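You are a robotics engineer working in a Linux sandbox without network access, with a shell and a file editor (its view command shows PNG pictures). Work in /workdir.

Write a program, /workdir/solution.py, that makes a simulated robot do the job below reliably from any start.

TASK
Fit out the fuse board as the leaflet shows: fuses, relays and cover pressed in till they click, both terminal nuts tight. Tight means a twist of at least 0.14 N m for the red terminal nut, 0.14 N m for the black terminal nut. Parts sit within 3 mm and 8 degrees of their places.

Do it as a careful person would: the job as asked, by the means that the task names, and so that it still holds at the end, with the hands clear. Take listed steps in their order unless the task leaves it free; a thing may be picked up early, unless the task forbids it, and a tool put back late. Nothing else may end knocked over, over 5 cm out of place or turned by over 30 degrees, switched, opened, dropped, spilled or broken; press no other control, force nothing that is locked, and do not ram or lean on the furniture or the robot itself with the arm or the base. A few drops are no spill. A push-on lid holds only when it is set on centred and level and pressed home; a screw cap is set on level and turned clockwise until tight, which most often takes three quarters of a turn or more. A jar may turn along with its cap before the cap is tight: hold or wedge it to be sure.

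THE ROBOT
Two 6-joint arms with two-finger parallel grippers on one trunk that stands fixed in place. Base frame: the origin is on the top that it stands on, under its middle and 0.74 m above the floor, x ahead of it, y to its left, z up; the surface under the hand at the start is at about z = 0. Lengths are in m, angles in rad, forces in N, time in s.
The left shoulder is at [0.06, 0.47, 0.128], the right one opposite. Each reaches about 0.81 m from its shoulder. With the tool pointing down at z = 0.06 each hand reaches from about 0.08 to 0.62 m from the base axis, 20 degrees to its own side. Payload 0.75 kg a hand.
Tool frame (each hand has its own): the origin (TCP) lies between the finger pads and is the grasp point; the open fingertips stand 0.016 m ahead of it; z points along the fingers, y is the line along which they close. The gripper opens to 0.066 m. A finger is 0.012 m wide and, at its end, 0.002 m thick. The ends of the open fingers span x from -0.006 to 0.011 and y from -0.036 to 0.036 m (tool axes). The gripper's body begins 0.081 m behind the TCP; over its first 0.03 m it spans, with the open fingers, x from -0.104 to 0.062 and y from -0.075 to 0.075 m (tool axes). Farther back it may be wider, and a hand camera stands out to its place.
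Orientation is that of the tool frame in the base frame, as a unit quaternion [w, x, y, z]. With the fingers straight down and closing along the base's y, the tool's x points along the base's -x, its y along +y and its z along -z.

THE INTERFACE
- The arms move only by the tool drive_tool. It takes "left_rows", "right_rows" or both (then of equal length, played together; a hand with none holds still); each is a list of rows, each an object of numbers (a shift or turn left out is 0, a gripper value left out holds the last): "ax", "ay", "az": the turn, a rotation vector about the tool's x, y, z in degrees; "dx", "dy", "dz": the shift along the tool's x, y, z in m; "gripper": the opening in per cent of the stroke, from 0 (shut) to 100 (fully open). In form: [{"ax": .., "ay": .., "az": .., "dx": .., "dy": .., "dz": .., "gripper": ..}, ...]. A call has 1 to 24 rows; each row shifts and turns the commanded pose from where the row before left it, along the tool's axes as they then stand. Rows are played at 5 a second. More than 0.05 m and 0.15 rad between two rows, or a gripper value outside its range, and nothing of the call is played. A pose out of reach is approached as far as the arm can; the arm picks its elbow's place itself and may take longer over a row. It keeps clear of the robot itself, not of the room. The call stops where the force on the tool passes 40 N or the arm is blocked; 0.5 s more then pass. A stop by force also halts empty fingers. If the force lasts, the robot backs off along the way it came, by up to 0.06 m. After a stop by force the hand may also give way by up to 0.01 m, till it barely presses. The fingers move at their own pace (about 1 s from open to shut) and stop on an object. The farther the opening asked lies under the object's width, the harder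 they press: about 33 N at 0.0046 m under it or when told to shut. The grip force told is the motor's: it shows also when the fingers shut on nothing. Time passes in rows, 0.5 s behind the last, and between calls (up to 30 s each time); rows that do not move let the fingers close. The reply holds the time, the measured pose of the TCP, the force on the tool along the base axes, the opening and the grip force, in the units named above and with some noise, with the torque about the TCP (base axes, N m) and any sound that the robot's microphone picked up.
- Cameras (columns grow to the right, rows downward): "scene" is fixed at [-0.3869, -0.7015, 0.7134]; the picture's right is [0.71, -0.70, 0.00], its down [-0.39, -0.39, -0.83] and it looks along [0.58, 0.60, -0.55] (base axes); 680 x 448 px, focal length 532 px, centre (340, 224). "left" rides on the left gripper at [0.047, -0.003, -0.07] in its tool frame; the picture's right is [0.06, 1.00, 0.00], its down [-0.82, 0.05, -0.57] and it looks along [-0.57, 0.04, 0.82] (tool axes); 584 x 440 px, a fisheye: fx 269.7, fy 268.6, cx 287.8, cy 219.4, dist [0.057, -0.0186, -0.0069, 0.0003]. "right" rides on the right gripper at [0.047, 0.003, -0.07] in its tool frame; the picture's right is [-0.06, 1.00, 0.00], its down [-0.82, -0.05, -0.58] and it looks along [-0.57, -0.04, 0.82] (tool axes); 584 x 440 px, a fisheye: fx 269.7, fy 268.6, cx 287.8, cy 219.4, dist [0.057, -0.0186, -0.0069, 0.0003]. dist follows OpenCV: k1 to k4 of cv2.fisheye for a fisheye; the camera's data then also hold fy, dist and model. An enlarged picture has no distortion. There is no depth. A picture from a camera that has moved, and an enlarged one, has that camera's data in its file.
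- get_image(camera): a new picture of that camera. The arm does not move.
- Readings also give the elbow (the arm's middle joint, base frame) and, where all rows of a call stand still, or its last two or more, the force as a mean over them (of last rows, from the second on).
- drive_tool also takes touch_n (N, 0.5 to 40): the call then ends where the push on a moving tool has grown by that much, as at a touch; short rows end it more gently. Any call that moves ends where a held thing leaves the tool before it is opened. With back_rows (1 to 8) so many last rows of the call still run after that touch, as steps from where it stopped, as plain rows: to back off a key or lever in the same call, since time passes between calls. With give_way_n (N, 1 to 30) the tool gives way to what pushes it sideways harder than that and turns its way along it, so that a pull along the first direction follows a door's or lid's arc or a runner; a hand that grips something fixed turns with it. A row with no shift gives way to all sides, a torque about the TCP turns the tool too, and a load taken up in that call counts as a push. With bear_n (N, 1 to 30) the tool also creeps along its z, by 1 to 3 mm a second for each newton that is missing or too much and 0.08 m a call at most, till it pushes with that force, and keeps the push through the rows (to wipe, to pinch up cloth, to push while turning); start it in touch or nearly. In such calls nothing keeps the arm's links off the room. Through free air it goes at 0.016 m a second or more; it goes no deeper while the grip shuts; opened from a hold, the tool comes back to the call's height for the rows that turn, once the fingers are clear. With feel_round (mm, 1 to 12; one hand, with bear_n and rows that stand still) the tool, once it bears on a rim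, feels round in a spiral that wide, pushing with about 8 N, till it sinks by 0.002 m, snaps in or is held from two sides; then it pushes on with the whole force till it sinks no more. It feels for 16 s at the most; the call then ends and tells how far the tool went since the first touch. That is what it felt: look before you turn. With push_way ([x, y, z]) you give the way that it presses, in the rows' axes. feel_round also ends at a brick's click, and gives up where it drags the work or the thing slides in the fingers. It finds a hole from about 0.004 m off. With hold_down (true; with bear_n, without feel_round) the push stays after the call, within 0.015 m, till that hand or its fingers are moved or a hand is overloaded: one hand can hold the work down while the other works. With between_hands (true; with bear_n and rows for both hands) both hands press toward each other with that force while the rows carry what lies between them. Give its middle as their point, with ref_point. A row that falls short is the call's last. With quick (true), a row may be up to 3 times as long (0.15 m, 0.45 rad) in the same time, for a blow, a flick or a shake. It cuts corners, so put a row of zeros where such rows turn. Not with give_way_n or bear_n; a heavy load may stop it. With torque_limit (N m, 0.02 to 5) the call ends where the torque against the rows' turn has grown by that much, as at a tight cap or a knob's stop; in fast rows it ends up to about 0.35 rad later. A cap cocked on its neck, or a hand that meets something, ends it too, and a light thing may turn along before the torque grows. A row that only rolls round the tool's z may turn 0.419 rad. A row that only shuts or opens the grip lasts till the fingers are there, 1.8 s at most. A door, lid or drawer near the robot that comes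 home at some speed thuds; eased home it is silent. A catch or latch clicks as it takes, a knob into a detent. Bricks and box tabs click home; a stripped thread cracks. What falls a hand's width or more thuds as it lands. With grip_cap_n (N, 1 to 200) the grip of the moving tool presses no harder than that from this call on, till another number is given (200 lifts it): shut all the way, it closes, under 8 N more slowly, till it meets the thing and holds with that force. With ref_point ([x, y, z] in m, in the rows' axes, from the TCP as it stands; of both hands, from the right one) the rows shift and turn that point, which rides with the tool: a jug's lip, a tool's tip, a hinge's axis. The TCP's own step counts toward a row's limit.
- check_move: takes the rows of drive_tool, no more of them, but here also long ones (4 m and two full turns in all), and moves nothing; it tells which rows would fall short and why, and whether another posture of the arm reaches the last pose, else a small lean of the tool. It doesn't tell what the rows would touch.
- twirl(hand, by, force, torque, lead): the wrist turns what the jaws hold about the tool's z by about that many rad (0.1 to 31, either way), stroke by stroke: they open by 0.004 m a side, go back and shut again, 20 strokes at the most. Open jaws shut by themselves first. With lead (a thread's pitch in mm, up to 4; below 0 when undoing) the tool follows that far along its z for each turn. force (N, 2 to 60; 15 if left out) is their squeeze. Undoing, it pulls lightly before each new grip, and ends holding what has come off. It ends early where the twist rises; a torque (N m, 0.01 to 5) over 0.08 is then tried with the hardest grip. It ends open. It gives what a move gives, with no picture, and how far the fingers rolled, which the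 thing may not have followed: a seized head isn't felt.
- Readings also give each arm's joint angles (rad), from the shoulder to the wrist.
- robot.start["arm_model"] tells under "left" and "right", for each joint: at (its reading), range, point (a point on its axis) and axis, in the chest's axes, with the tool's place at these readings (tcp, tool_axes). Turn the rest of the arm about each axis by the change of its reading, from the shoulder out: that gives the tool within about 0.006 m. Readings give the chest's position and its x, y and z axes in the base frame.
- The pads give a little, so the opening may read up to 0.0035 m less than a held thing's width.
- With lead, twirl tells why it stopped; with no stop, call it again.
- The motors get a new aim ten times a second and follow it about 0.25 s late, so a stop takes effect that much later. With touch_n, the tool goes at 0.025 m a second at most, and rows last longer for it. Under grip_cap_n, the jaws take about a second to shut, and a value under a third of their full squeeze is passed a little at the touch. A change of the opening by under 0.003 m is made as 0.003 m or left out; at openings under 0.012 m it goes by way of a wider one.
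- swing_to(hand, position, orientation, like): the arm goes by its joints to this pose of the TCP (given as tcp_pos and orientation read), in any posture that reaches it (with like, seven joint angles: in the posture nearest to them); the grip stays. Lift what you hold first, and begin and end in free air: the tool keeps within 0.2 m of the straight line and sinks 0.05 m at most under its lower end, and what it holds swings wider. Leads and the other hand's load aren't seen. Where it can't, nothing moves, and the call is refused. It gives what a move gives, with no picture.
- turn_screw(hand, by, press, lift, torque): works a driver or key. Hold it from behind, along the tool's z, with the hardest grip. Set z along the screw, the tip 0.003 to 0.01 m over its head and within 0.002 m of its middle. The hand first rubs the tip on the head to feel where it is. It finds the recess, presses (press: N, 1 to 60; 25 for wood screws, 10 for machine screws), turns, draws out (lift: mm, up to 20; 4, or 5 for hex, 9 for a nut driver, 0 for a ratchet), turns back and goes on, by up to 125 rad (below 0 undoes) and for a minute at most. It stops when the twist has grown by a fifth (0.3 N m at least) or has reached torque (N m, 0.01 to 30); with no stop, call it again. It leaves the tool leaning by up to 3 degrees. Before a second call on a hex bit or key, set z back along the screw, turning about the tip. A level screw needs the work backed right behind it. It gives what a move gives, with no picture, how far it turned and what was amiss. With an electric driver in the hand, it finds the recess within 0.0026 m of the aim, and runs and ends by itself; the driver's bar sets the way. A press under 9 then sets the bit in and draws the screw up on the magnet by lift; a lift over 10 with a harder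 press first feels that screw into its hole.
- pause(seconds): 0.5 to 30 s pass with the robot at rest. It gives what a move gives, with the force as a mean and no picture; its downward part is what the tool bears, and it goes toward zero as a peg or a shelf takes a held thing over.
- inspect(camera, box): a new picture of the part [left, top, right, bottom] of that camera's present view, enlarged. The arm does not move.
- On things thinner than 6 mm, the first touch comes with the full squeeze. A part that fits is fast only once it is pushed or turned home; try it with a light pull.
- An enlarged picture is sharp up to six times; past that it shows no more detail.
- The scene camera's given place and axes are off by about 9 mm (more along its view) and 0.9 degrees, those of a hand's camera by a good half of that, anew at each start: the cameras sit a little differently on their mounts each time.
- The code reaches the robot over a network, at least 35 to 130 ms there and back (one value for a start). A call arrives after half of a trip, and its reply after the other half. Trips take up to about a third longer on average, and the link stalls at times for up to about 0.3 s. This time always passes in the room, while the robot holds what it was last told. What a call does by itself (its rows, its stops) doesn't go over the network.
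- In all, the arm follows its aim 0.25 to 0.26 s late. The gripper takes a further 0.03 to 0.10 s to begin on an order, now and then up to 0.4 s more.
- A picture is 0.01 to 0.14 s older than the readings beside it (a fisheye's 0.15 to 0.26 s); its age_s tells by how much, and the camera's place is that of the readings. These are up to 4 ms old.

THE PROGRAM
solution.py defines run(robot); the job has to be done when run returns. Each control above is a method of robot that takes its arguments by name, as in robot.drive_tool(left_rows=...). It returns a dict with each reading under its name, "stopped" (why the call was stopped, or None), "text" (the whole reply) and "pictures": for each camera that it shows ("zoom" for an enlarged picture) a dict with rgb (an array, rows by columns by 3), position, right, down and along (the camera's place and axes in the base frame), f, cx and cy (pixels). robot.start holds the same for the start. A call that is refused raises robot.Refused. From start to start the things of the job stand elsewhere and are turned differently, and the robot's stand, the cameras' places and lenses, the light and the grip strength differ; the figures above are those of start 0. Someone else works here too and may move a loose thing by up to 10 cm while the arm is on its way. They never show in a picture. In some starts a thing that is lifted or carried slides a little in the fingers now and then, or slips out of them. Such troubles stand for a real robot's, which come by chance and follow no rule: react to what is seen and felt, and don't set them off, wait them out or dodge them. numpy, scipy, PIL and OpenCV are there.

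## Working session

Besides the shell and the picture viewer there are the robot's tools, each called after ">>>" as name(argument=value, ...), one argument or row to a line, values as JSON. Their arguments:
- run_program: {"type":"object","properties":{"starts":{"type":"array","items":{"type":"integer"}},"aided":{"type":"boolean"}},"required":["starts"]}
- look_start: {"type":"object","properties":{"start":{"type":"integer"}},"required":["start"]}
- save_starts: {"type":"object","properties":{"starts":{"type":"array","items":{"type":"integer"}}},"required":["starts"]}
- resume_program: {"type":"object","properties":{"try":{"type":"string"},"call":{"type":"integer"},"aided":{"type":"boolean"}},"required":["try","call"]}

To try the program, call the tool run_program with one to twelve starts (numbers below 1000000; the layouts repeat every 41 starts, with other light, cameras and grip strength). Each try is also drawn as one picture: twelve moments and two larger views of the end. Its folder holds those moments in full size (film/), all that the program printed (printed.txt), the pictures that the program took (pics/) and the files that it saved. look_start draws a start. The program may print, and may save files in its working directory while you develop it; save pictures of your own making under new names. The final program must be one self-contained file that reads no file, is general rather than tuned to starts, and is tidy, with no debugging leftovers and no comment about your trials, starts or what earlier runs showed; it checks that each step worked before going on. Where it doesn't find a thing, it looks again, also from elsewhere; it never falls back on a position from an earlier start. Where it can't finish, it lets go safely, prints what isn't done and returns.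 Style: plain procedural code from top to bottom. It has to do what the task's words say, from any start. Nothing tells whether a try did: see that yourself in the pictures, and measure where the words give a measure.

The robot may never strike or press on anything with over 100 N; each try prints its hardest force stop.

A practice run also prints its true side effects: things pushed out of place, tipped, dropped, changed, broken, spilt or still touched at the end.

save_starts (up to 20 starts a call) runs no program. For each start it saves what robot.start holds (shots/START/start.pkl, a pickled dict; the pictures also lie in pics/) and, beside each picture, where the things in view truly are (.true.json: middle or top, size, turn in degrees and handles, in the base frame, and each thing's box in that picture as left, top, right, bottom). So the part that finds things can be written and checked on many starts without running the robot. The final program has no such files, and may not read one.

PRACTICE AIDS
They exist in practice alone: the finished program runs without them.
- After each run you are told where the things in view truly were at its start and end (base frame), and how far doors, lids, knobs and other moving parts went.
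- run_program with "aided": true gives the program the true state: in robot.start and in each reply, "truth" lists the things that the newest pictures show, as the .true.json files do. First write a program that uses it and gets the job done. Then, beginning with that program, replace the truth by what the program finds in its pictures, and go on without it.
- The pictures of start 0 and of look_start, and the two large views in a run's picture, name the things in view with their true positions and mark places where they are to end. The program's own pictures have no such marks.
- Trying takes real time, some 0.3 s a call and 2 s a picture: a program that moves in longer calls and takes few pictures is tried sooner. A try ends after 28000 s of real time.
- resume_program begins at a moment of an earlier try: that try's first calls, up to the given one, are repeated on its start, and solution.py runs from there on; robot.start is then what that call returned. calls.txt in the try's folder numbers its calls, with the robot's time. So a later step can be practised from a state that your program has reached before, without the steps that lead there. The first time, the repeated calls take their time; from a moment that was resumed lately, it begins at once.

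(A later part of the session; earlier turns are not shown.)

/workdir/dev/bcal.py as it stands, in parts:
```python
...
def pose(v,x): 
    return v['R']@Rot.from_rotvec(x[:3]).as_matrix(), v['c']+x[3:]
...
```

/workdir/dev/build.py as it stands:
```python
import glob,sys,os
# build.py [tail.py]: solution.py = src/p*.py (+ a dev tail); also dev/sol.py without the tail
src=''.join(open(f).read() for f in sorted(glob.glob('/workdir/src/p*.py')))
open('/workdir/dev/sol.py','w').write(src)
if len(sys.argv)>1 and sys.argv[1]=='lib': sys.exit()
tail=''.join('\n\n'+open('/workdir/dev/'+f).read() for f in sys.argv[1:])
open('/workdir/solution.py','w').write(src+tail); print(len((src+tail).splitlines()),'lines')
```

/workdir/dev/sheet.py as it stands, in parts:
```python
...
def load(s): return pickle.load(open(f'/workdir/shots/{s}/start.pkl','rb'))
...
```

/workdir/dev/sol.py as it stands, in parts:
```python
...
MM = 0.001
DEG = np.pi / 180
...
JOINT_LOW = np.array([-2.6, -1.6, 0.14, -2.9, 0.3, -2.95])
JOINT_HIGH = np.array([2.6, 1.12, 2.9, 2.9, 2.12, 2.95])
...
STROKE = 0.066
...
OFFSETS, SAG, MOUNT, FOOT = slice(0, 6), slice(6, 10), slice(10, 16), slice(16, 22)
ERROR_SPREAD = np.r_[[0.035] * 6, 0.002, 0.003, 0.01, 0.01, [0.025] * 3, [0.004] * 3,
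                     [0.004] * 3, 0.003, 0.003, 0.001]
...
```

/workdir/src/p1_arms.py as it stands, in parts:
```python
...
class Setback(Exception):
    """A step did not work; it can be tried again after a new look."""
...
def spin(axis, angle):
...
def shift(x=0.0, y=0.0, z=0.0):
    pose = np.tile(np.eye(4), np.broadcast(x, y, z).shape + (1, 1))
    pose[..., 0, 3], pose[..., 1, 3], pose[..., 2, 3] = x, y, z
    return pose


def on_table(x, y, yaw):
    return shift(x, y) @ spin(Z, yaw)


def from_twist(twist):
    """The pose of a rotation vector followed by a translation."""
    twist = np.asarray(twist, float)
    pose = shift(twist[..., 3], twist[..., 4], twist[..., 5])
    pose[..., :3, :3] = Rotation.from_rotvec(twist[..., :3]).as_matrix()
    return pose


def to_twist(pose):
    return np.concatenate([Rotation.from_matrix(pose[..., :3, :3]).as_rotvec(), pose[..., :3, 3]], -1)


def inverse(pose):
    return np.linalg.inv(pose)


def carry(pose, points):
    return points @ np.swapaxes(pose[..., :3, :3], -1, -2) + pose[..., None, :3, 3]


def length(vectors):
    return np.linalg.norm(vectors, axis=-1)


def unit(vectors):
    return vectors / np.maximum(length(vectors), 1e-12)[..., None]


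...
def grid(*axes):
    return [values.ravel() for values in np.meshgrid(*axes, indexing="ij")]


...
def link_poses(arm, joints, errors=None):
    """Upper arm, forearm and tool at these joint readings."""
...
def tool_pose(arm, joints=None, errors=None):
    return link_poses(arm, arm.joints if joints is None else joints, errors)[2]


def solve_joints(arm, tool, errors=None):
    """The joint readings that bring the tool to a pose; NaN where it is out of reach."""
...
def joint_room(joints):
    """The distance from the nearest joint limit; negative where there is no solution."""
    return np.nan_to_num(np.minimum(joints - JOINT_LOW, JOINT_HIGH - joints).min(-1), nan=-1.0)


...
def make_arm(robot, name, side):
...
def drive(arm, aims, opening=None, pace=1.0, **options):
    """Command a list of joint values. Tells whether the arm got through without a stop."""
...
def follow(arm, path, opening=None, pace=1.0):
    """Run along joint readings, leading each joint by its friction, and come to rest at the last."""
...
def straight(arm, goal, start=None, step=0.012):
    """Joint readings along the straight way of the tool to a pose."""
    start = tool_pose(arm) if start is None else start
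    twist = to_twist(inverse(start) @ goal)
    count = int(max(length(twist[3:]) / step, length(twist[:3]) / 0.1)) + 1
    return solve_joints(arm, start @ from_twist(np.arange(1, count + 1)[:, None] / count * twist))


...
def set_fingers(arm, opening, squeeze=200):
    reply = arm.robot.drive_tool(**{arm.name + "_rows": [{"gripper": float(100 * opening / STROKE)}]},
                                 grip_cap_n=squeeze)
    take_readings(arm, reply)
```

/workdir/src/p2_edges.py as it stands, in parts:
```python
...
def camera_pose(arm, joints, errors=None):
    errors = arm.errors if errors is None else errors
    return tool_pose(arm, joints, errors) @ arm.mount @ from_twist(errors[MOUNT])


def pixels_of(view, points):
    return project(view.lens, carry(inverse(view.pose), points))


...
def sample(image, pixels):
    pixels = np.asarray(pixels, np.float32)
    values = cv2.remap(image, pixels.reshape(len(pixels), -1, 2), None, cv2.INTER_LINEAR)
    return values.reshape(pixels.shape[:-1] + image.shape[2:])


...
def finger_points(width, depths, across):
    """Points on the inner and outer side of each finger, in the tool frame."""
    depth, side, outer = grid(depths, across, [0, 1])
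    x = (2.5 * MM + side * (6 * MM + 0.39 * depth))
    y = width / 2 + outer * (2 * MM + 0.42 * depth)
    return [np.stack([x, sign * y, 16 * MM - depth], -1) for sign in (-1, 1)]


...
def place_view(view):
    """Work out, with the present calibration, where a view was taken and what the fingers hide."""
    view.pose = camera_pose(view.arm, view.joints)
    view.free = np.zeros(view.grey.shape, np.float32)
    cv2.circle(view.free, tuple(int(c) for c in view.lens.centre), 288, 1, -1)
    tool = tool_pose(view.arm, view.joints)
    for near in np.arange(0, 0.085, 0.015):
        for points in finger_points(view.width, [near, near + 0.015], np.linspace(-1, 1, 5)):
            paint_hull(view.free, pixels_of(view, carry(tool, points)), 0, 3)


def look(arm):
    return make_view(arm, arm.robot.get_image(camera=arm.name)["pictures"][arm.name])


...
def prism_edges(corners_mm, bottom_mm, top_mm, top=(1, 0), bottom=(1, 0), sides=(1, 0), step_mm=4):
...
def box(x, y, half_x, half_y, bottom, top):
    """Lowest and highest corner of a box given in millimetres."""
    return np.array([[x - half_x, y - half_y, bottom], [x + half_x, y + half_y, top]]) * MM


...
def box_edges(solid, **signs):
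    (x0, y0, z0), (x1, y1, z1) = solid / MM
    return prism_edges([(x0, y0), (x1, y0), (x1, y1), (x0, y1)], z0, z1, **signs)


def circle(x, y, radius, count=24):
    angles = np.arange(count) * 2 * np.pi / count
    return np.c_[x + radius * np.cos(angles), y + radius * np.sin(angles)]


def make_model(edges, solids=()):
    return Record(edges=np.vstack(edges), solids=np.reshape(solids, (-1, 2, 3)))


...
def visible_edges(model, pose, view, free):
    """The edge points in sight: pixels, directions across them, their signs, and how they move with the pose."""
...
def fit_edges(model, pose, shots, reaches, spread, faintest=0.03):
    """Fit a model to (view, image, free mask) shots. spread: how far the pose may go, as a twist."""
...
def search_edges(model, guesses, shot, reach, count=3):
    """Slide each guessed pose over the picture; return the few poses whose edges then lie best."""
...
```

View /workdir/view/a.png

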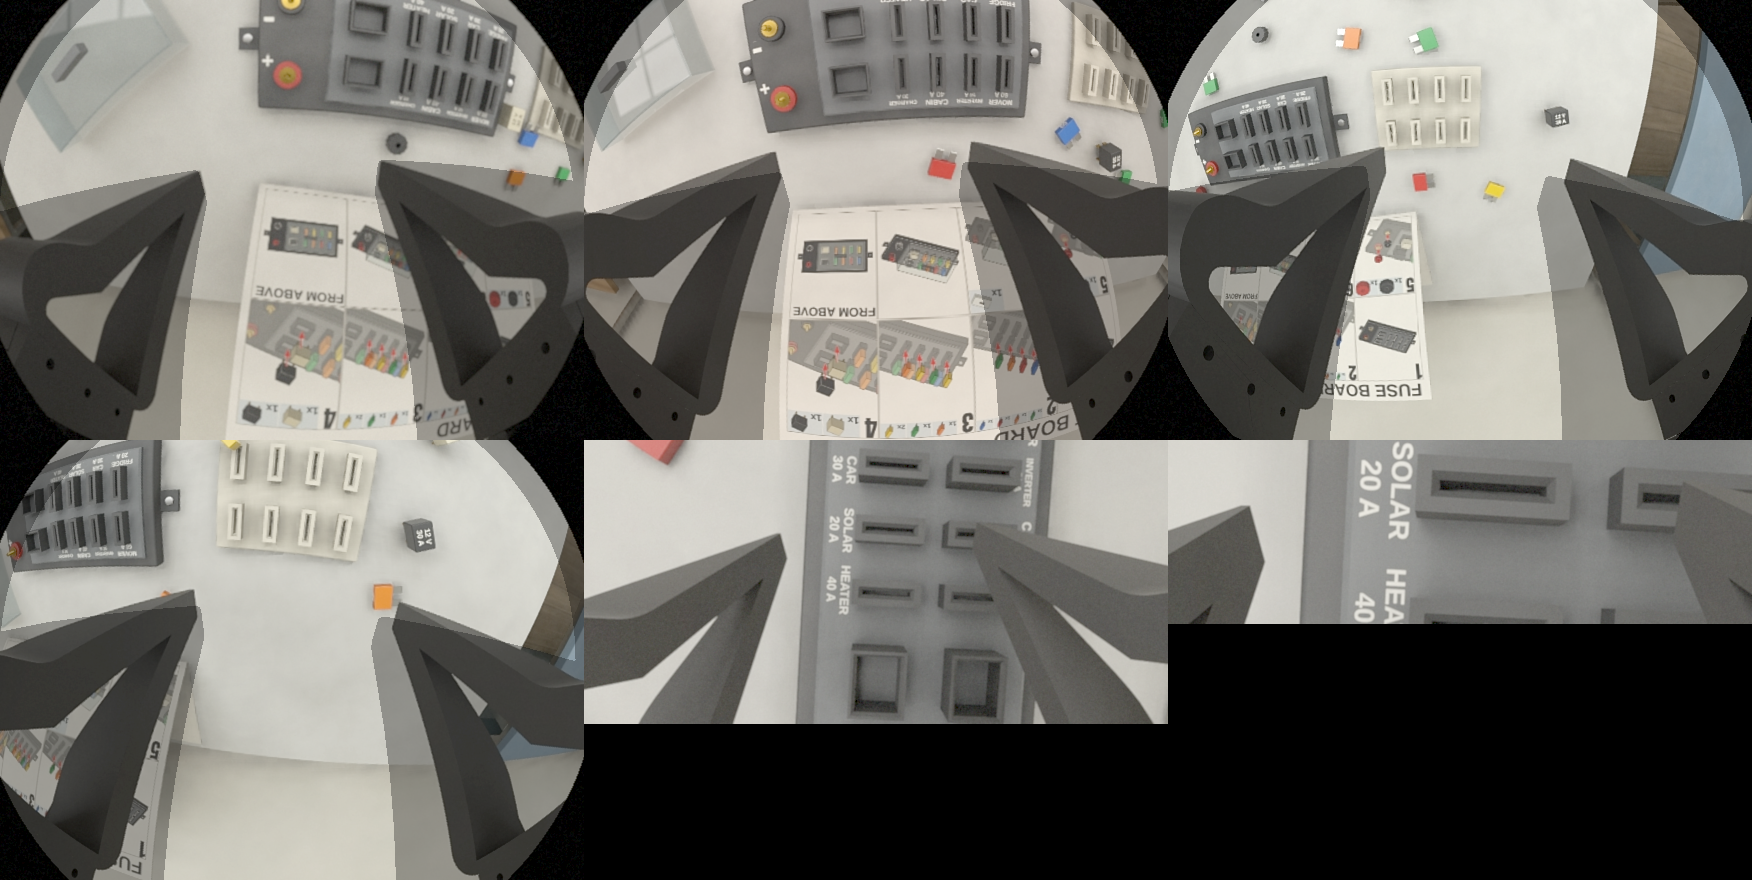

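```bash
cd /workdir/src && sed -i 's/view.lens.centre), 288, 1, -1)/view.lens.centre), 298, 1, -1)/' p2_edges.py && cat > p3_things.py <<'E'


# ---------------------------------------------------------------- the things of the job
# The board's frame has its origin on the table under the board's middle, x toward the studs
# and y toward the back row. Sizes are in millimetres.

SLOTS = [(-106 + 33 * column, row) for row in (24, -24) for column in range(4)]
SOCKETS = [(40, -26), (40, 26)]
STUDS = [(110, -36), (110, 36)]
BOARD_BASE = box(0, 0, 139.6, 71.5, 0, 17.9)
BOARD_TABS = [box(side * 150.7, 0, 11.1, 11.9, 0, 3.9) for side in (-1, 1)]
HOUSINGS = ([box(x, y, 6.58, 17.9, 26, 38.45) for x, y in SLOTS]
            + [box(x, y, 17.55, 14.6, 26, 41.4) for x, y in SOCKETS])
BOARD = make_model(
    [box_edges(solid, bottom=(0, 0), sides=(0, 0), step_mm=5) for solid in [BOARD_BASE, *BOARD_TABS]]
    + [box_edges(solid, top=(1, -1), sides=(0, 0), step_mm=3.2) for solid in HOUSINGS]
    + [box_edges(solid, top=(-1, crease), bottom=(0, 0), sides=(0, 0), step_mm=step) for solid, crease, step in
       [(box(-28, 0, 100, 60, 20, 24), 0, 5), (box(131.7, -18.1, 5, 2.5, 17, 17.9), -1, 2.5)]]
    + [prism_edges(circle(*stud, radius), 20, top, top=(-1, crease), bottom=(0, 0), sides=(0, 0))
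       for stud, radius, top, crease in [(STUDS[0], 8.05, 29.4, -1), (STUDS[1], 13.1, 26.9, 0)]],
    [BOARD_BASE, *HOUSINGS])
BOARD_SOLIDS = ([box(0, 0, 140, 72, 0, 20), box(-28, 0, 100, 60, 0, 26), box(0, 0, 162, 12, 0, 7), *HOUSINGS]
                + [box(x, y, 13, 13, 0, 29.5) for x, y in STUDS] + [box(x, y, 3, 3, 0, 43) for x, y in STUDS])

# The leaflet's frame has its origin under the sheet's middle and y pointing away from the reader.
LEAFLET_SHEET = shift(y=-0.0965) @ spin(X, 63.2 * DEG)
LEAFLET_SOLID = box(0, 150, 215, 155, -150, 2)
E
cat > p4_space.py <<'E'


# ---------------------------------------------------------------- room to move

def spheres(x, y, z, radius):
    return np.stack(grid(x, y, z, [radius]), -1) * MM


HAND_BODY = np.vstack([
    spheres([-13, 13], np.linspace(-65, 65, 9), [-93], 15), spheres([-84, -62, -40], [-8, 8], [-110], 24),
    spheres([-70], [0], [-140], 30), spheres([50], [-6, 6], [-84], 17), spheres([0], [0], [-135, -165, -200], 45)])
HAND_CORNERS = np.array([[-0.084, 0, -0.11], [-0.07, 0, -0.14], [0, 0.065, -0.093], [0, -0.065, -0.093]])
FOREARM_BODY = spheres([0], [0], np.linspace(0, 260, 7), 42)


def finger_spheres(width):
    tips = finger_points(width, np.array([0, 3, 6, 10, 14, 19, 24, 30]) * MM, np.linspace(-1, 1, 5))
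    roots = finger_points(width, np.arange(38, 80, 9) * MM, np.linspace(-1, 1, 5))
    return np.vstack([np.c_[points, np.full(len(points), radius)]
                      for group, radius in ((tips, 0), (roots, 3 * MM)) for points in group])


def obstacle(pose, solid, rounding=0.0):
    middle = pose @ shift(*solid.mean(0))
    half = (solid[1] - solid[0]) / 2
    return Record(inward=inverse(middle), half=half, rounding=rounding, middle=middle[:3, 3],
                  reach=np.abs(middle[:3, :3]) @ half + rounding + 0.04)


def obstacles_for(job, arm, ignore=None):
    other = job.arms[1] if arm is job.arms[0] else job.arms[0]
    upper, fore, tool = link_poses(other, other.joints)
    found = [obstacle(upper, box(0, 0, 0, 0, 0, 306), 0.06), obstacle(fore, box(0, 0, 0, 0, 0, 300), 0.06),
             obstacle(tool, box(-20, 0, 80, 70, -200, 0), 0.03),
             obstacle(np.eye(4), box(0, 0, 0, 0, 0, 900), 0.028), obstacle(np.eye(4), box(0, 0, 22, 22, 0, 60), 0.028),
             obstacle(arm.shoulder, box(-40, 0, 120, 90, -128, -110), 0.015),
             obstacle(arm.shoulder, box(0, 0, 25, 25, -128, 0), 0.05)]
    found += [obstacle(pose, solid) for pose, solids in job.fixtures.values() for solid in solids]
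    return found + [obstacle(part.pose, solid) for part in job.parts
                    if part.pose is not None and part is not ignore and part is not arm.held
                    for solid in part.kind.solids]


def gaps(centres, radii, obstacles):
    """The least distance of each set of spheres from the table and the obstacles, up to 4 cm."""
    points, sizes = centres.reshape(-1, 3), np.broadcast_to(radii, centres.shape[:-1]).ravel()
    gap = np.minimum(points[:, 2] - sizes, 0.04)
    x, y, z = np.ascontiguousarray(points.T)
    for thing in obstacles:
        near = np.flatnonzero(z - sizes < thing.middle[2] + thing.reach[2])
        near = near[(np.abs(x[near] - thing.middle[0]) < thing.reach[0] + sizes[near])
                    & (np.abs(y[near] - thing.middle[1]) < thing.reach[1] + sizes[near])]
        beyond = np.abs(carry(thing.inward, points[near])) - thing.half
        distance = length(np.maximum(beyond, 0)) + np.minimum(beyond.max(1), 0)
        gap[near] = np.minimum(gap[near], distance - thing.rounding - sizes[near])
    return gap.reshape(centres.shape[:-1]).min(-1)


def clearance(arm, joints, width, obstacles, load=None):
    """The room around the arm at each set of joint readings; load: points of a held part, in the tool frame."""
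    result = np.full(len(joints), -1.0)
    usable = joint_room(joints) > -0.1
    if usable.any():
        _, fore, tool = link_poses(arm, joints[usable])
        hand = np.vstack([HAND_BODY, finger_spheres(width)] + ([] if load is None else [np.c_[load, 0 * load[:, 0]]]))
        centres = np.concatenate([carry(tool, hand[:, :3]), carry(fore, FOREARM_BODY[:, :3])], 1)
        corners = carry(inverse(fore) @ tool, HAND_CORNERS)
        folded = (length(corners - np.clip(corners, [0, 0, 0], [0, 0, 0.26])) < 0.06).any(1)
        result[usable] = np.where(folded, -1.0, gaps(centres, np.r_[hand[:, 3], FOREARM_BODY[:, 3]], obstacles))
    return result


def load_of(arm):
    return None if arm.held is None else carry(arm.in_hand, arm.held.kind.skin)


def effort(start, goal):
    return (np.abs(goal - start) * [2, 2, 2, 1, 1, 0.6]).sum(-1)


def route_is_free(arm, route, obstacles):
    steps = [np.linspace(start, end, int(effort(start, end) / 0.09) + 2) for start, end in zip(route, route[1:])]
    joints = np.vstack(steps)
    room = clearance(arm, joints, arm.width, obstacles, load_of(arm))
    needed = np.minimum(room[0] + 0.03 * effort(joints[0], joints), room[-1] + 0.03 * effort(joints[-1], joints))
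    return (room >= np.minimum(needed - 0.002, 0.025)).all()


def travel(job, arm, goal, opening=None):
    """Go to a set of joint readings, lifting the arm over whatever is in the way."""
    obstacles, lift = obstacles_for(job, arm), np.array([0, -1.0, 0, 0, 0, 0])
    routes = [[goal]] + [[arm.joints + lift * first, goal + lift * last, goal] for first, last in
                         sorted(zip(*grid(*[[0.02, 0.1, 0.2, 0.35, 0.55]] * 2)), key=sum)]
    for _ in range(150):
        first, last, share = job.random.uniform([0, 0, 0.2], [0.3, 0.3, 0.8])
        middle = arm.joints + share * (goal - arm.joints) + lift * 0.4 + job.random.normal(0, 0.35, 6)
        routes.append([arm.joints + lift * first, np.clip(middle, JOINT_LOW, JOINT_HIGH), goal + lift * last, goal])
    for route in routes:
        if route_is_free(arm, [arm.joints, *route], obstacles):
            return follow(arm, route, opening)
    raise Setback(f"the {arm.name} arm finds no free way")


def park(job, arm):
    rest = np.array([-0.12 * arm.side, -0.75, 1.75, 0, 1.5, 0])
    if effort(arm.joints[:3].tolist() + [0] * 3, np.r_[rest[:3], 0, 0, 0]) > 0.3:
        travel(job, arm, rest)


def use(job, arm):
    """Get the other arm out of this one's way."""
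    park(job, job.arms[1] if arm is job.arms[0] else job.arms[0])


def viewpoints(arm, target, distance, slants):
    """Joint readings from which the camera sees a point just above the fingertips, and the camera's places."""
    bearing, slant, roll = grid(np.arange(12) * 30 * DEG, np.array(slants) * DEG, np.arange(18) * 20 * DEG)
    camera = (shift(*target) @ spin(Z, bearing) @ spin(Y, slant) @ shift(z=distance)
              @ spin(X, np.pi) @ spin(Z, roll) @ spin(X, -17 * DEG))
    joints = solve_joints(arm, camera @ inverse(arm.mount @ from_twist(arm.errors[MOUNT])))
    reachable = joint_room(joints) > 0.05
    return joints[reachable], camera[reachable, :3, 3]
E
cat > p5_survey.py <<'E'


# ---------------------------------------------------------------- calibration on the board

def calibrate(job):
    """Find the board's place and the arms' errors that best explain all sightings of the board and the fingers."""
    def misfits(values):
        board, result = on_table(*values[:3]), []
        for arm, errors in zip(job.arms, values[3:].reshape(2, -1)):
            result.append(errors / ERROR_SPREAD)
            mine = [sighting for sighting in job.sightings if sighting.arm is arm]
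            if mine:
                cameras = camera_pose(arm, np.array([s.joints for s in mine]), errors)
                objects = [board if s.of_board else tool_pose(arm, s.joints, errors) for s in mine]
                twists = to_twist(inverse(cameras @ np.array([s.seen for s in mine])) @ np.array(objects))
                result.append(np.einsum("nij,nj->ni", np.array([s.weight for s in mine]), twists).ravel())
        return np.concatenate(result)

    start = np.r_[job.board_place, job.arms[0].errors, job.arms[1].errors]
    values = least_squares(misfits, start, loss="soft_l1", f_scale=2.0, x_scale="jac", max_nfev=12).x
    job.board_place, job.board = values[:3], on_table(*values[:3])
    job.fixtures["board"] = job.board, BOARD_SOLIDS
    job.arms[0].errors, job.arms[1].errors = values[3:].reshape(2, -1)


def add_sighting(job, view, fit, of_board):
    floor = np.diag(np.r_[[0.08 * DEG] * 3, [0.3 * MM if of_board else 0.1 * MM] * 3] ** 2)
    doubt = 4 * inverse(fit.knowledge + np.eye(6)) + floor
    job.sightings.append(Record(arm=view.arm, joints=view.joints, of_board=of_board,
                                seen=inverse(view.pose) @ fit.pose, weight=np.linalg.cholesky(inverse(doubt)).T))


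def fit_board(job, view, wide=False):
    """Where the board is as this view has it, or None."""
    shot = view, view.grey, view.free
    spread = np.r_[[0.05] * 3, [0.02] * 3]
    if len(visible_edges(BOARD, job.board, view, view.free).pixels) < 120:
        return None
    if wide:
        height, yaw = grid(np.arange(-2, 3) * 0.008, np.arange(-4, 5) * 2 * DEG)
        guesses = search_edges(BOARD, job.board @ shift(z=height) @ spin(Z, yaw), shot, 44, 4)
    else:
        guesses = search_edges(BOARD, [job.board], shot, 10)
    fits = [fit_edges(BOARD, guess, [shot], [5, 4, 3, 3, 2, 2, 1.5], spread) for guess in guesses]
    best = max(fits, key=lambda fit: fit.share)
    return best if best.share > 0.4 and best.matched > 70 else None


# ---------------------------------------------------------------- maps of the table

MAP_STEP = 0.003
MAP_X, MAP_Y = np.arange(-0.1, 0.72, MAP_STEP), np.arange(-0.62, 0.68, MAP_STEP)


def table_map(views, images, height):
    """The views' images laid on a level plane and merged; rows run along x and columns along y."""
    points = np.stack(np.meshgrid(MAP_X, MAP_Y, [height], indexing="ij"), -1)[:, :, 0]
    total, weights = 0, 0
    for view, image in zip(views, images):
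        pixels = pixels_of(view, points)
        weight = sample(view.free, pixels) * unit(view.pose[:3, 3] - points)[..., 2] ** 6
        total, weights = total + weight * sample(image, pixels), weights + weight
    return (total / (weights + 0.002)).astype(np.float32)


def best_rectangle(evidence, size, yaws, region):
    """The place and turn at which a rectangle stands out most from its surroundings in a table map."""
    x, y = np.meshgrid(MAP_X, MAP_Y, indexing="ij")
    allowed = (x > region[0]) & (x < region[1]) & (y > region[2]) & (y < region[3])
    reach = np.arange(-70, 71) * MAP_STEP
    best = -np.inf, None
    for yaw in yaws:
        along = np.abs(reach[:, None] * np.cos(yaw) + reach * np.sin(yaw)) - size[0] / 2
        across = np.abs(reach * np.cos(yaw) - reach[:, None] * np.sin(yaw)) - size[1] / 2
        beyond = np.maximum(along, across)
        inside, around = beyond < 0, (beyond > 0) & (beyond < 0.02)
        kernel = (inside / inside.sum() - 0.7 * around / around.sum()).astype(np.float32)
        scores = np.where(allowed, cv2.filter2D(evidence, -1, kernel), -np.inf)
        if scores.max() > best[0]:
            best = scores.max(), np.array([x.flat[scores.argmax()], y.flat[scores.argmax()], yaw])
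    return best
E
cat > /workdir/dev/rec.py <<'E'
import pickle as _pk, time as _tm
class Rec:
    """dev: logs every call and reply"""
    def __init__(s,robot): s._r=robot; s.start=robot.start; s.log=[]; s.Refused=robot.Refused; s.t=0
    def __getattr__(s,n):
        f=getattr(s._r,n)
        def g(**kw):
            r=f(**kw); s.log.append((n,kw,r)); s.t=r.get('t',s.t); return r
        return g
np.set_printoptions(precision=2,suppress=True,linewidth=200)
def pack(v): return dict(arm=v.arm.name,joints=v.joints,width=v.width,lens=v.lens,rgb=v.rgb.astype(np.uint8))
E
cat > /workdir/dev/x1.py <<'E'
def run(robot):
    robot=Rec(robot)
    job=Record(arms=[make_arm(robot,'left',1),make_arm(robot,'right',-1)],parts=[],sightings=[],random=np.random.default_rng(0),
        fixtures={'leaflet':(np.eye(4),[box(620,0,200,420,0,170),box(650,0,170,420,0,290)]),'low':(np.eye(4),[box(300,0,400,700,0,70)])})
    out=[]
    for arm in job.arms:
        use(job,arm); s=arm.side
        for x,y,d,sl in ((0.28,0.0,0.36,[5,15]),(0.12,0.08,0.33,[10,20]),(0.42,0.02,0.36,[20,30]),(0.42,0.3,0.38,[10,20,30]),(0.2,0.3,0.34,[10,20]),(0.3,-0.06,0.27,[15,30])):
            q,c=viewpoints(arm,(x,y*s,0),d,sl)
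            ok=clearance(arm,q,STROKE,obstacles_for(job,arm))>0.03
            if not ok.any(): print('no view',x,y); continue
            q=q[ok]; g=q[effort(arm.joints,q).argmin()]
            travel(job,arm,g); print(arm.name,g,'err',(arm.joints-g)*1000,'t',robot.t); out.append(pack(look(arm)))
        if arm.side<0:
            for w in (0.044,0.022,0,0.066):
                set_fingers(arm,w); follow(arm,[arm.joints]); out.append(pack(look(arm)))
        T0=shift(0.27,0.0,0.12)@spin(Z,-s*np.pi/2)@spin(Y,-0.7)@spin(Z,np.pi)@spin(Y,np.pi)
        job.fixtures.pop('x',0); g=solve_joints(arm,T0); print('g',g)
        if joint_room(g)>0:
          travel(job,arm,g)
          for k in range(10):
            T=shift(*job.random.normal(0,[.02,.005,.002,.001,.001][k%5],3))@(tool_pose(arm) if k%5 else T0); es=[]
            for i in range(3):
                follow(arm,straight(arm,T)); es.append((tool_pose(arm)-T)[:3,3]*1000)
            print(k,*es,arm.band[1]*1000,arm.band[0]*1000)
          out.append(pack(look(arm)))
    _pk.dump((dict(robot.start),out),open('views.pkl','wb'))
E
cd /workdir && python3 dev/build.py rec.py x1.py
```

```text
745 lines
```

>>> run_program(
  starts=[0],
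)

```text
start 0: the program ran to its end; ended at 140 s after 102 calls; force stops 0; side effects: none; picture: runs/012_start0/film.png
truly, at the start (base frame, m): blue fuse middle [0.366, 0.113, 0.008], turned -178.0 degrees; red fuse middle [0.143, -0.002, 0.005], turned -120.0 degrees; orange fuse middle [0.166, -0.263, 0.005], turned -105.0 degrees; yellow fuse middle [0.162, 0.211, 0.005], turned -135.0 degrees; green fuse middle [0.415, 0.232, 0.005], turned 1.0 degrees; yellow fuse middle [0.198, 0.082, 0.005], turned -116.0 degrees; orange fuse middle [0.439, 0.12, 0.005], turned -178.0 degrees; black relay middle [0.369, 0.293, 0.018], turned -99.0 degrees; cream relay middle [0.349, 0.052, 0.018], turned -180.0 degrees; red terminal nut middle [0.084, -0.206, 0.008], turned -155.0 degrees; black terminal nut middle [0.412, -0.084, 0.008], turned 159.0 degrees; fuse cover middle [0.309, -0.437, 0.033], turned -60.0 degrees; leaflet middle [0.59, -0.038, 0.133], turned -95.0 degrees
truly, at the end (base frame, m): blue fuse middle [0.366, 0.113, 0.008], turned -178.0 degrees; red fuse middle [0.143, -0.002, 0.005], turned -120.0 degrees; orange fuse middle [0.166, -0.263, 0.005], turned -105.0 degrees; green fuse middle [0.069, 0.158, 0.005], turned -127.0 degrees; yellow fuse middle [0.162, 0.211, 0.005], turned -135.0 degrees; green fuse middle [0.415, 0.232, 0.005], turned 1.0 degrees; yellow fuse middle [0.198, 0.082, 0.005], turned -116.0 degrees; orange fuse middle [0.439, 0.12, 0.005], turned -178.0 degrees; black relay middle [0.369, 0.293, 0.018], turned -99.0 degrees; cream relay middle [0.349, 0.052, 0.018], turned -180.0 degrees; red terminal nut middle [0.084, -0.206, 0.008], turned -155.0 degrees; black terminal nut middle [0.412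, -0.084, 0.008], turned 159.0 degrees; fuse cover middle [0.309, -0.437, 0.033], turned -60.0 degrees; leaflet middle [0.59, -0.038, 0.133], turned -95.0 degrees
6  0.87] [-0.85 -0.46  0.17] [ 4.77 13.23  0.    1.19  5.22  0.  ] [ -3.62 -15.09 -16.28  -1.22   0.    -2.63]
7 [-1.9   0.93 -2.93] [ 1.   -0.97  1.77] [-1.5   1.93 -2.93] [ 5.14 13.77  0.    1.19  5.9   1.65] [ -2.42 -15.09 -14.1   -4.96   0.    -1.13]
8 [ 0.26  0.45 -1.47] [-1.34 -0.55  1.23] [ 0.36 -0.45  0.13] [ 4.49 11.07  0.    0.8   4.47  0.61] [ -2.03 -13.03 -12.44  -3.46   0.    -1.13]
9 [ 1.15  0.01 -0.25] [ 0.95 -0.19 -0.05] [ 0.75  0.01 -0.75] [3.87 9.47 3.84 0.   2.97 3.61] [ -2.02 -15.53  -9.49  -6.46  -0.85   0.  ]
right [ 0.85 -0.01  1.57  0.44  1.2   2.1 ] err [-1.37 -0.23  0.72 -9.99  4.02  3.49] t 73.2
right [0.97 0.04 1.57 0.46 1.46 2.5 ] err [ 2.21  3.73 -1.74 -7.54  2.29  1.69] t 75.5
right [ 0.94 -0.01  1.6   0.01  0.95  2.58] err [ 1.81  6.53 -0.51 -7.75  4.25  1.2 ] t 77.9
right [ 0.77 -0.05  1.45 -0.19  1.53  2.58] err [ 4.29  3.28  3.56 -2.12 -7.49  4.76] t 80.2
right [ 0.79 -0.16  1.68  0.13  1.73  2.34] err [-0.76  3.43 -4.51 -3.69 -5.76 -0.48] t 82.4
right [1.08 0.19 1.59 0.19 0.83 2.48] err [ 0.53  4.89 -8.12 -8.01  3.05  6.21] t 85.1
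g [1.02 0.24 1.78 0.65 0.59 2.14]
0 [-0.75 -0.14 -3.01] [ 0.35 -0.34 -1.71] [ 0.45 -0.44 -1.51] [1.76 3.81 9.73 7.5  4.22 0.  ] [ -3.92 -18.57  -5.37  -0.34  -4.91  -7.5 ]
1 [ 1.28 -0.83 -0.03] [ 0.38 -0.53  0.37] [-0.92 -0.73 -0.43] [2.79 5.74 9.73 6.   4.43 1.5 ] [ -3.92 -18.57  -6.5    0.    -4.91  -7.5 ]
2 [ 0.02 -0.22 -0.  ] [-0.48 -0.22 -0.1 ] [ 0.92 -0.32  0.3 ] [1.59 7.09 9.73 7.5  4.2  0.14] [ -3.93 -18.57  -6.56   0.    -4.43  -7.44]
3 [ 0.73 -0.81  0.48] [ 1.03  0.09 -2.42] [-1.37 -1.21 -1.82] [1.71 3.56 6.49 7.5  3.17 0.  ] [ -3.93 -17.22  -5.93   0.    -4.21  -5.94]
4 [ 1.04 -0.4  -0.64] [1.74 0.5  0.06] [-0.56 -0.4  -1.54] [3.29 2.28 5.9  6.95 2.61 3.19] [ -3.93 -19.05  -4.69   0.    -2.71  -5.94]
5 [-0.32 -0.53  0.61] [ 0.48 -0.93  0.11] [ 0.98 -0.93  0.31] [3.68 5.82 5.93 7.5  2.61 1.79] [ -3.93 -19.05  -5.4    0.    -4.26  -5.94]
6 [-0.42 -0.25 -0.34] [ 0.88 -0.25  0.46] [ 1.08 -1.15 -0.24] [3.19 6.55 5.97 6.   2.84 0.  ] [ -2.73 -19.05  -5.94   0.    -4.84  -4.44]
7 [-0.79 -1.35 -1.94] [0.61 1.05 1.86] [-0.19 -0.55 -0.74] [1.99 7.25 6.77 7.5  2.82 0.  ] [ -4.47 -19.05  -6.47   0.    -3.7   -7.44]
8 [-0.17 -0.84 -1.59] [ 2.43 -0.84 -0.39] [0.23 0.16 0.81] [ 1.76  7.25 10.64  7.5   1.29  0.  ] [ -3.41 -20.34  -6.47   0.    -2.2   -6.83]
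9 [ 1.84 -0.69  0.  ] [ 1.14 -1.39 -1.3 ] [ 1.54 -0.99 -0.5 ] [ 4.06  7.25 11.87  7.5   1.29  0.  ] [ -3.41 -20.47  -6.34   0.    -2.32  -7.5 ]
```

```bash
cd /workdir && head -20 runs/012_start0/printed.txt; cd dev; python3 - <<'E'
import pickle,cv2,numpy as np
st,V=pickle.load(open('/workdir/runs/012_start0/views.pkl','rb'))
ims=[cv2.resize(v['rgb'][:,:,::-1],None,fx=.6,fy=.6,interpolation=cv2.INTER_AREA) for v in V]
while len(ims)%5: ims.append(ims[0]*0)
cv2.imwrite('/workdir/view/a.png',np.vstack([np.hstack(ims[i:i+5]) for i in range(0,len(ims),5)]))
E
```

```text
left [-0.85  0.4   0.92 -0.42  1.82 -0.85] err [-0.61  8.43  3.17 -0.63 -2.    1.26] t 5.0
left [-0.95  0.51  0.98 -0.55  2.05 -0.86] err [ 1.    4.66  2.05  2.88 -2.82  0.57] t 7.0
left [-0.88  0.49  0.73 -0.12  1.79 -0.83] err [-0.   -0.37  4.74  0.84  1.26 -3.9 ] t 9.5
left [-0.67  0.36  0.88  0.06  2.07 -1.14] err [  3.65 -11.37  24.49 -10.24 -16.09  -1.88] t 12.0
left [-0.73  0.1   1.46 -0.21  2.   -1.3 ] err [ 1.67 -2.46  1.43 -3.77 -1.64 -0.53] t 14.2
left [-1.03  0.28  1.44 -0.27  1.13 -0.65] err [-2.23 -9.19 14.42  1.14 -7.77  1.02] t 17.3
g [-1.02  0.24  1.78 -0.65  0.59 -2.14]
0 [ 0.03 -0.69  1.38] [0.43 0.01 0.28] [ 0.23 -0.49  0.78] [ 3.54 11.64  8.15  2.    4.    5.63] [ -2.4  -11.92 -10.9   -6.68  -4.5    0.  ]
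1 [ 0.71  1.4  -2.24] [ 1.91 -0.7   1.76] [ 0.11  0.6  -1.34] [ 2.34 11.64  4.57  2.    3.69  4.55] [ -4.8  -14.85  -6.7   -5.89  -5.14  -3.  ]
2 [-0.16  0.23 -1.88] [ 0.24  0.73 -1.18] [-0.16  0.93 -1.38] [ 2.01 11.64  4.48  2.39  3.6   3.05] [ -5.26 -16.85  -9.5   -5.16  -3.64  -3.74]
3 [-0.4   0.77 -2.16] [ 0.8  -0.93  0.54] [-0.1  -0.33 -0.56] [ 3.08 10.55  3.45  0.89  4.76  3.27] [ -5.26 -17.79  -9.09  -5.55  -2.92  -2.24]
4 [-0.52  0.58 -0.92] [-0.02 -0.02 -0.42] [-0.52  0.28 -0.52] [ 3.08 10.35  3.45  2.79  5.09  3.27] [ -5.98 -17.78 -13.47  -5.55  -2.04  -3.91]
5 [-1.71  0.11  0.6 ] [-1.01 -0.39  0.2 ] [-1.31 -0.39 -0.5 ] [ 5.47 10.24  0.    2.69  3.59  1.77] [ -4.78 -15.09 -12.46  -4.22   0.    -3.91]
6 [ 1.35  2.14 -1.03] [-0.45 -0.26  0.87] [-0.85 -0.46  0.17] [ 4.77 13.23  0.    1.19  5.22  0.  ] [ -3.62 -15.09 -16.28  -1.22   0.    -2.63]
7 [-1.9   0.93 -2.93] [ 1.   -0.97  1.77] [-1.5   1.93 -2.93] [ 5.14 13.77  0.    1.19  5.9   1.65] [ -2.42 -15.09 -14.1   -4.96   0.    -1.13]
8 [ 0.26  0.45 -1.47] [-1.34 -0.55  1.23] [ 0.36 -0.45  0.13] [ 4.49 11.07  0.    0.8   4.47  0.61] [ -2.03 -13.03 -12.44  -3.46   0.    -1.13]
9 [ 1.15  0.01 -0.25] [ 0.95 -0.19 -0.05] [ 0.75  0.01 -0.75] [3.87 9.47 3.84 0.   2.97 3.61] [ -2.02 -15.53  -9.49  -6.46  -0.85   0.  ]
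right [ 0.85 -0.01  1.57  0.44  1.2   2.1 ] err [-1.37 -0.23  0.72 -9.99  4.02  3.49] t 73.2
right [0.97 0.04 1.57 0.46 1.46 2.5 ] err [ 2.21  3.73 -1.74 -7.54  2.29  1.69] t 75.5
right [ 0.94 -0.01  1.6   0.01  0.95  2.58] err [ 1.81  6.53 -0.51 -7.75  4.25  1.2 ] t 77.9
```

View /workdir/view/a.png

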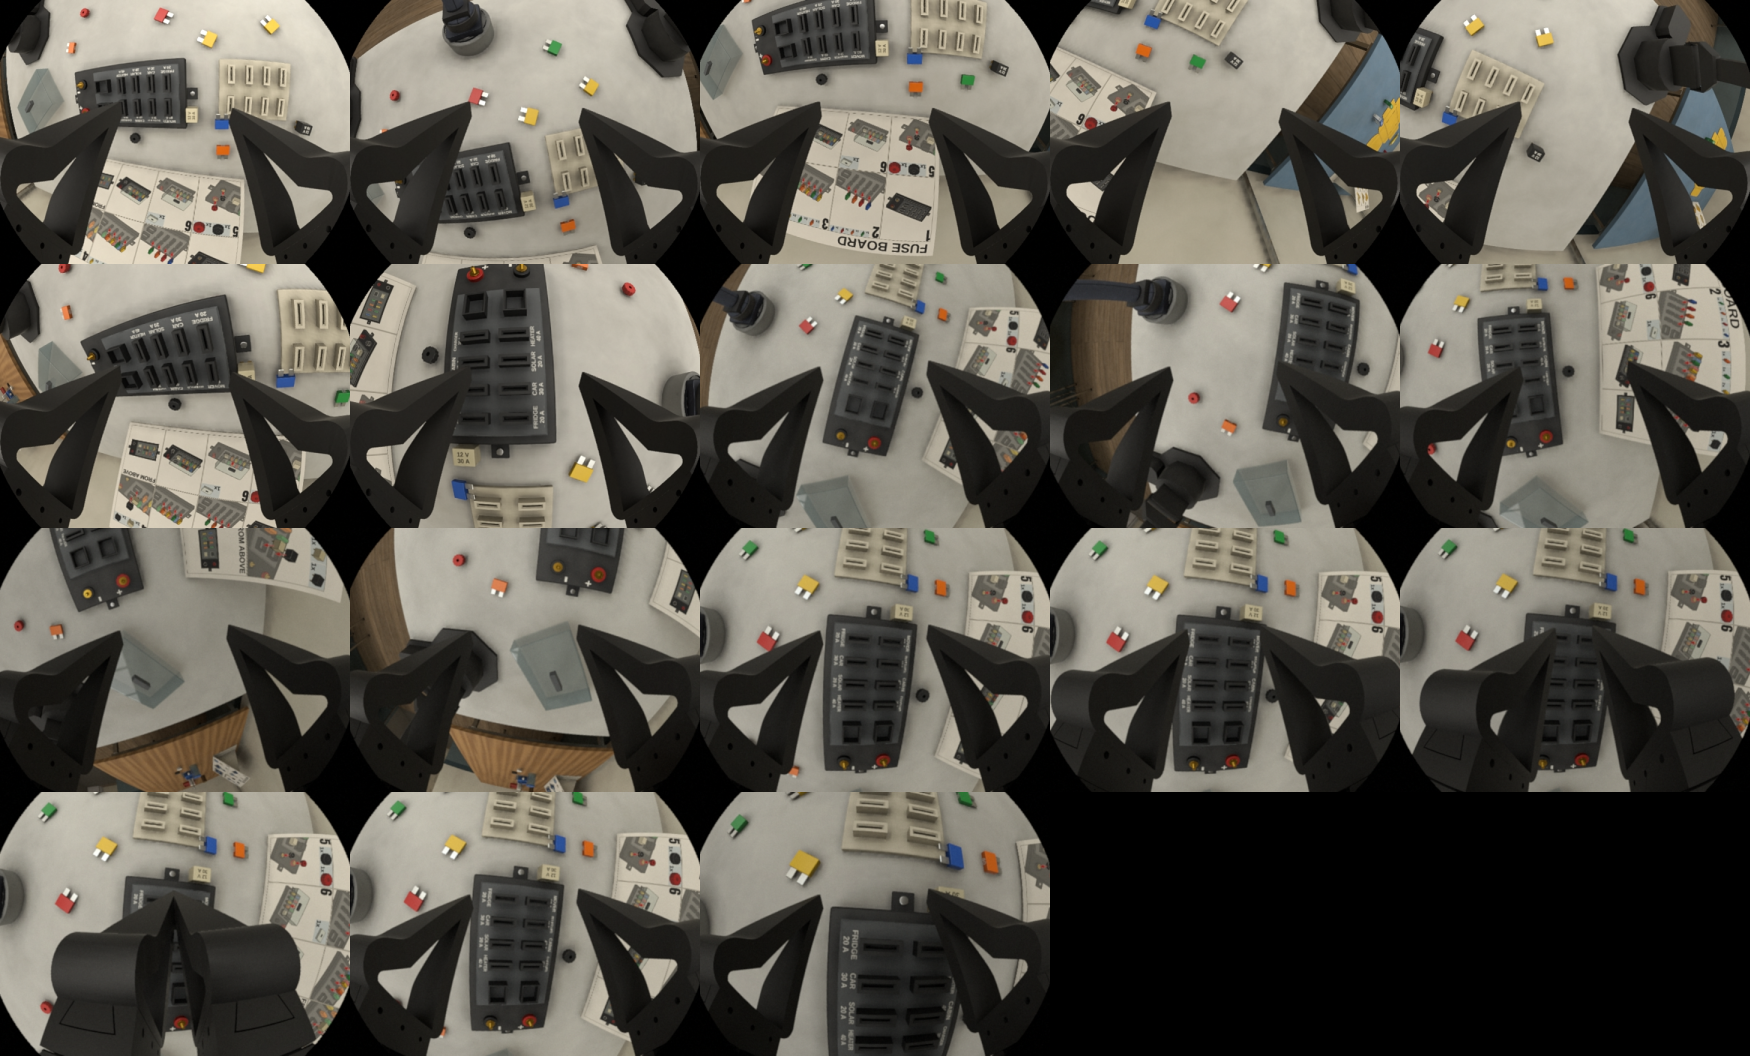

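```bash
cat > /workdir/dev/x2.py <<'E'
def run(robot):
    robot=Rec(robot)
    job=Record(arms=[make_arm(robot,'left',1),make_arm(robot,'right',-1)],parts=[],sightings=[],random=np.random.default_rng(0),
        fixtures={'leaflet':(np.eye(4),[box(620,0,200,420,0,170),box(650,0,170,420,0,290)]),'low':(np.eye(4),[box(300,0,400,700,0,70)])})
    arm=job.arms[1]; use(job,arm); g=np.array([1.02,0.24,1.7,0.65,0.7,2.14]); travel(job,arm,g); out=[]
    def step(a,n=4):
        drive(arm,[a]*n); r=robot.log[-1][2]
        out.append((robot.t,a.copy(),arm.joints.copy(),np.r_[r['right_wrist_force'],r['right_wrist_torque']],r['right_joint angles']))
    for k in range(6): step(g)
    for k in range(16): step(g+0.002*(k+1))
    for k in range(24): step(g+0.032-0.002*(k+1))
    for k in range(8): step(g-0.016)
    for k in range(10):
        step(g+0.03*(-1)**k); step(g+0.03*(-1)**k)
    _pk.dump(out,open('steps.pkl','wb'))
E
cd /workdir && python3 dev/build.py rec.py x2.py
```

```text
733 lines
```

>>> run_program(
  starts=[0],
)

```text
start 0: the program ran to its end; ended at 111 s after 76 calls; force stops 0; side effects: none; picture: runs/013_start0/film.png
truly, at the start (base frame, m): blue fuse middle [0.366, 0.113, 0.008], turned -178.0 degrees; red fuse middle [0.143, -0.002, 0.005], turned -120.0 degrees; orange fuse middle [0.166, -0.263, 0.005], turned -105.0 degrees; yellow fuse middle [0.162, 0.211, 0.005], turned -135.0 degrees; green fuse middle [0.415, 0.232, 0.005], turned 1.0 degrees; yellow fuse middle [0.198, 0.082, 0.005], turned -116.0 degrees; orange fuse middle [0.439, 0.12, 0.005], turned -178.0 degrees; black relay middle [0.369, 0.293, 0.018], turned -99.0 degrees; cream relay middle [0.349, 0.052, 0.018], turned -180.0 degrees; red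 terminal nut middle [0.084, -0.206, 0.008], turned -155.0 degrees; black terminal nut middle [0.412, -0.084, 0.008], turned 159.0 degrees; fuse cover middle [0.309, -0.437, 0.033], turned -60.0 degrees; leaflet middle [0.59, -0.038, 0.133], turned -95.0 degrees
truly, at the end (base frame, m): blue fuse middle [0.366, 0.113, 0.008], turned -178.0 degrees; red fuse middle [0.143, -0.002, 0.005], turned -120.0 degrees; orange fuse middle [0.166, -0.263, 0.005], turned -105.0 degrees; green fuse middle [0.069, 0.158, 0.005], turned -127.0 degrees; yellow fuse middle [0.162, 0.211, 0.005], turned -135.0 degrees; green fuse middle [0.415, 0.232, 0.005], turned 1.0 degrees; yellow fuse middle [0.198, 0.082, 0.005], turned -116.0 degrees; orange fuse middle [0.439, 0.12, 0.005], turned -178.0 degrees; black relay middle [0.369, 0.293, 0.018], turned -99.0 degrees; cream relay middle [0.349, 0.052, 0.018], turned -180.0 degrees; red terminal nut middle [0.084, -0.206, 0.008], turned -155.0 degrees; black terminal nut middle [0.412, -0.084, 0.008], turned 159.0 degrees; fuse cover middle [0.309, -0.437, 0.033], turned -60.0 degrees; leaflet middle [0.59, -0.038, 0.133], turned -95.0 degrees
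```

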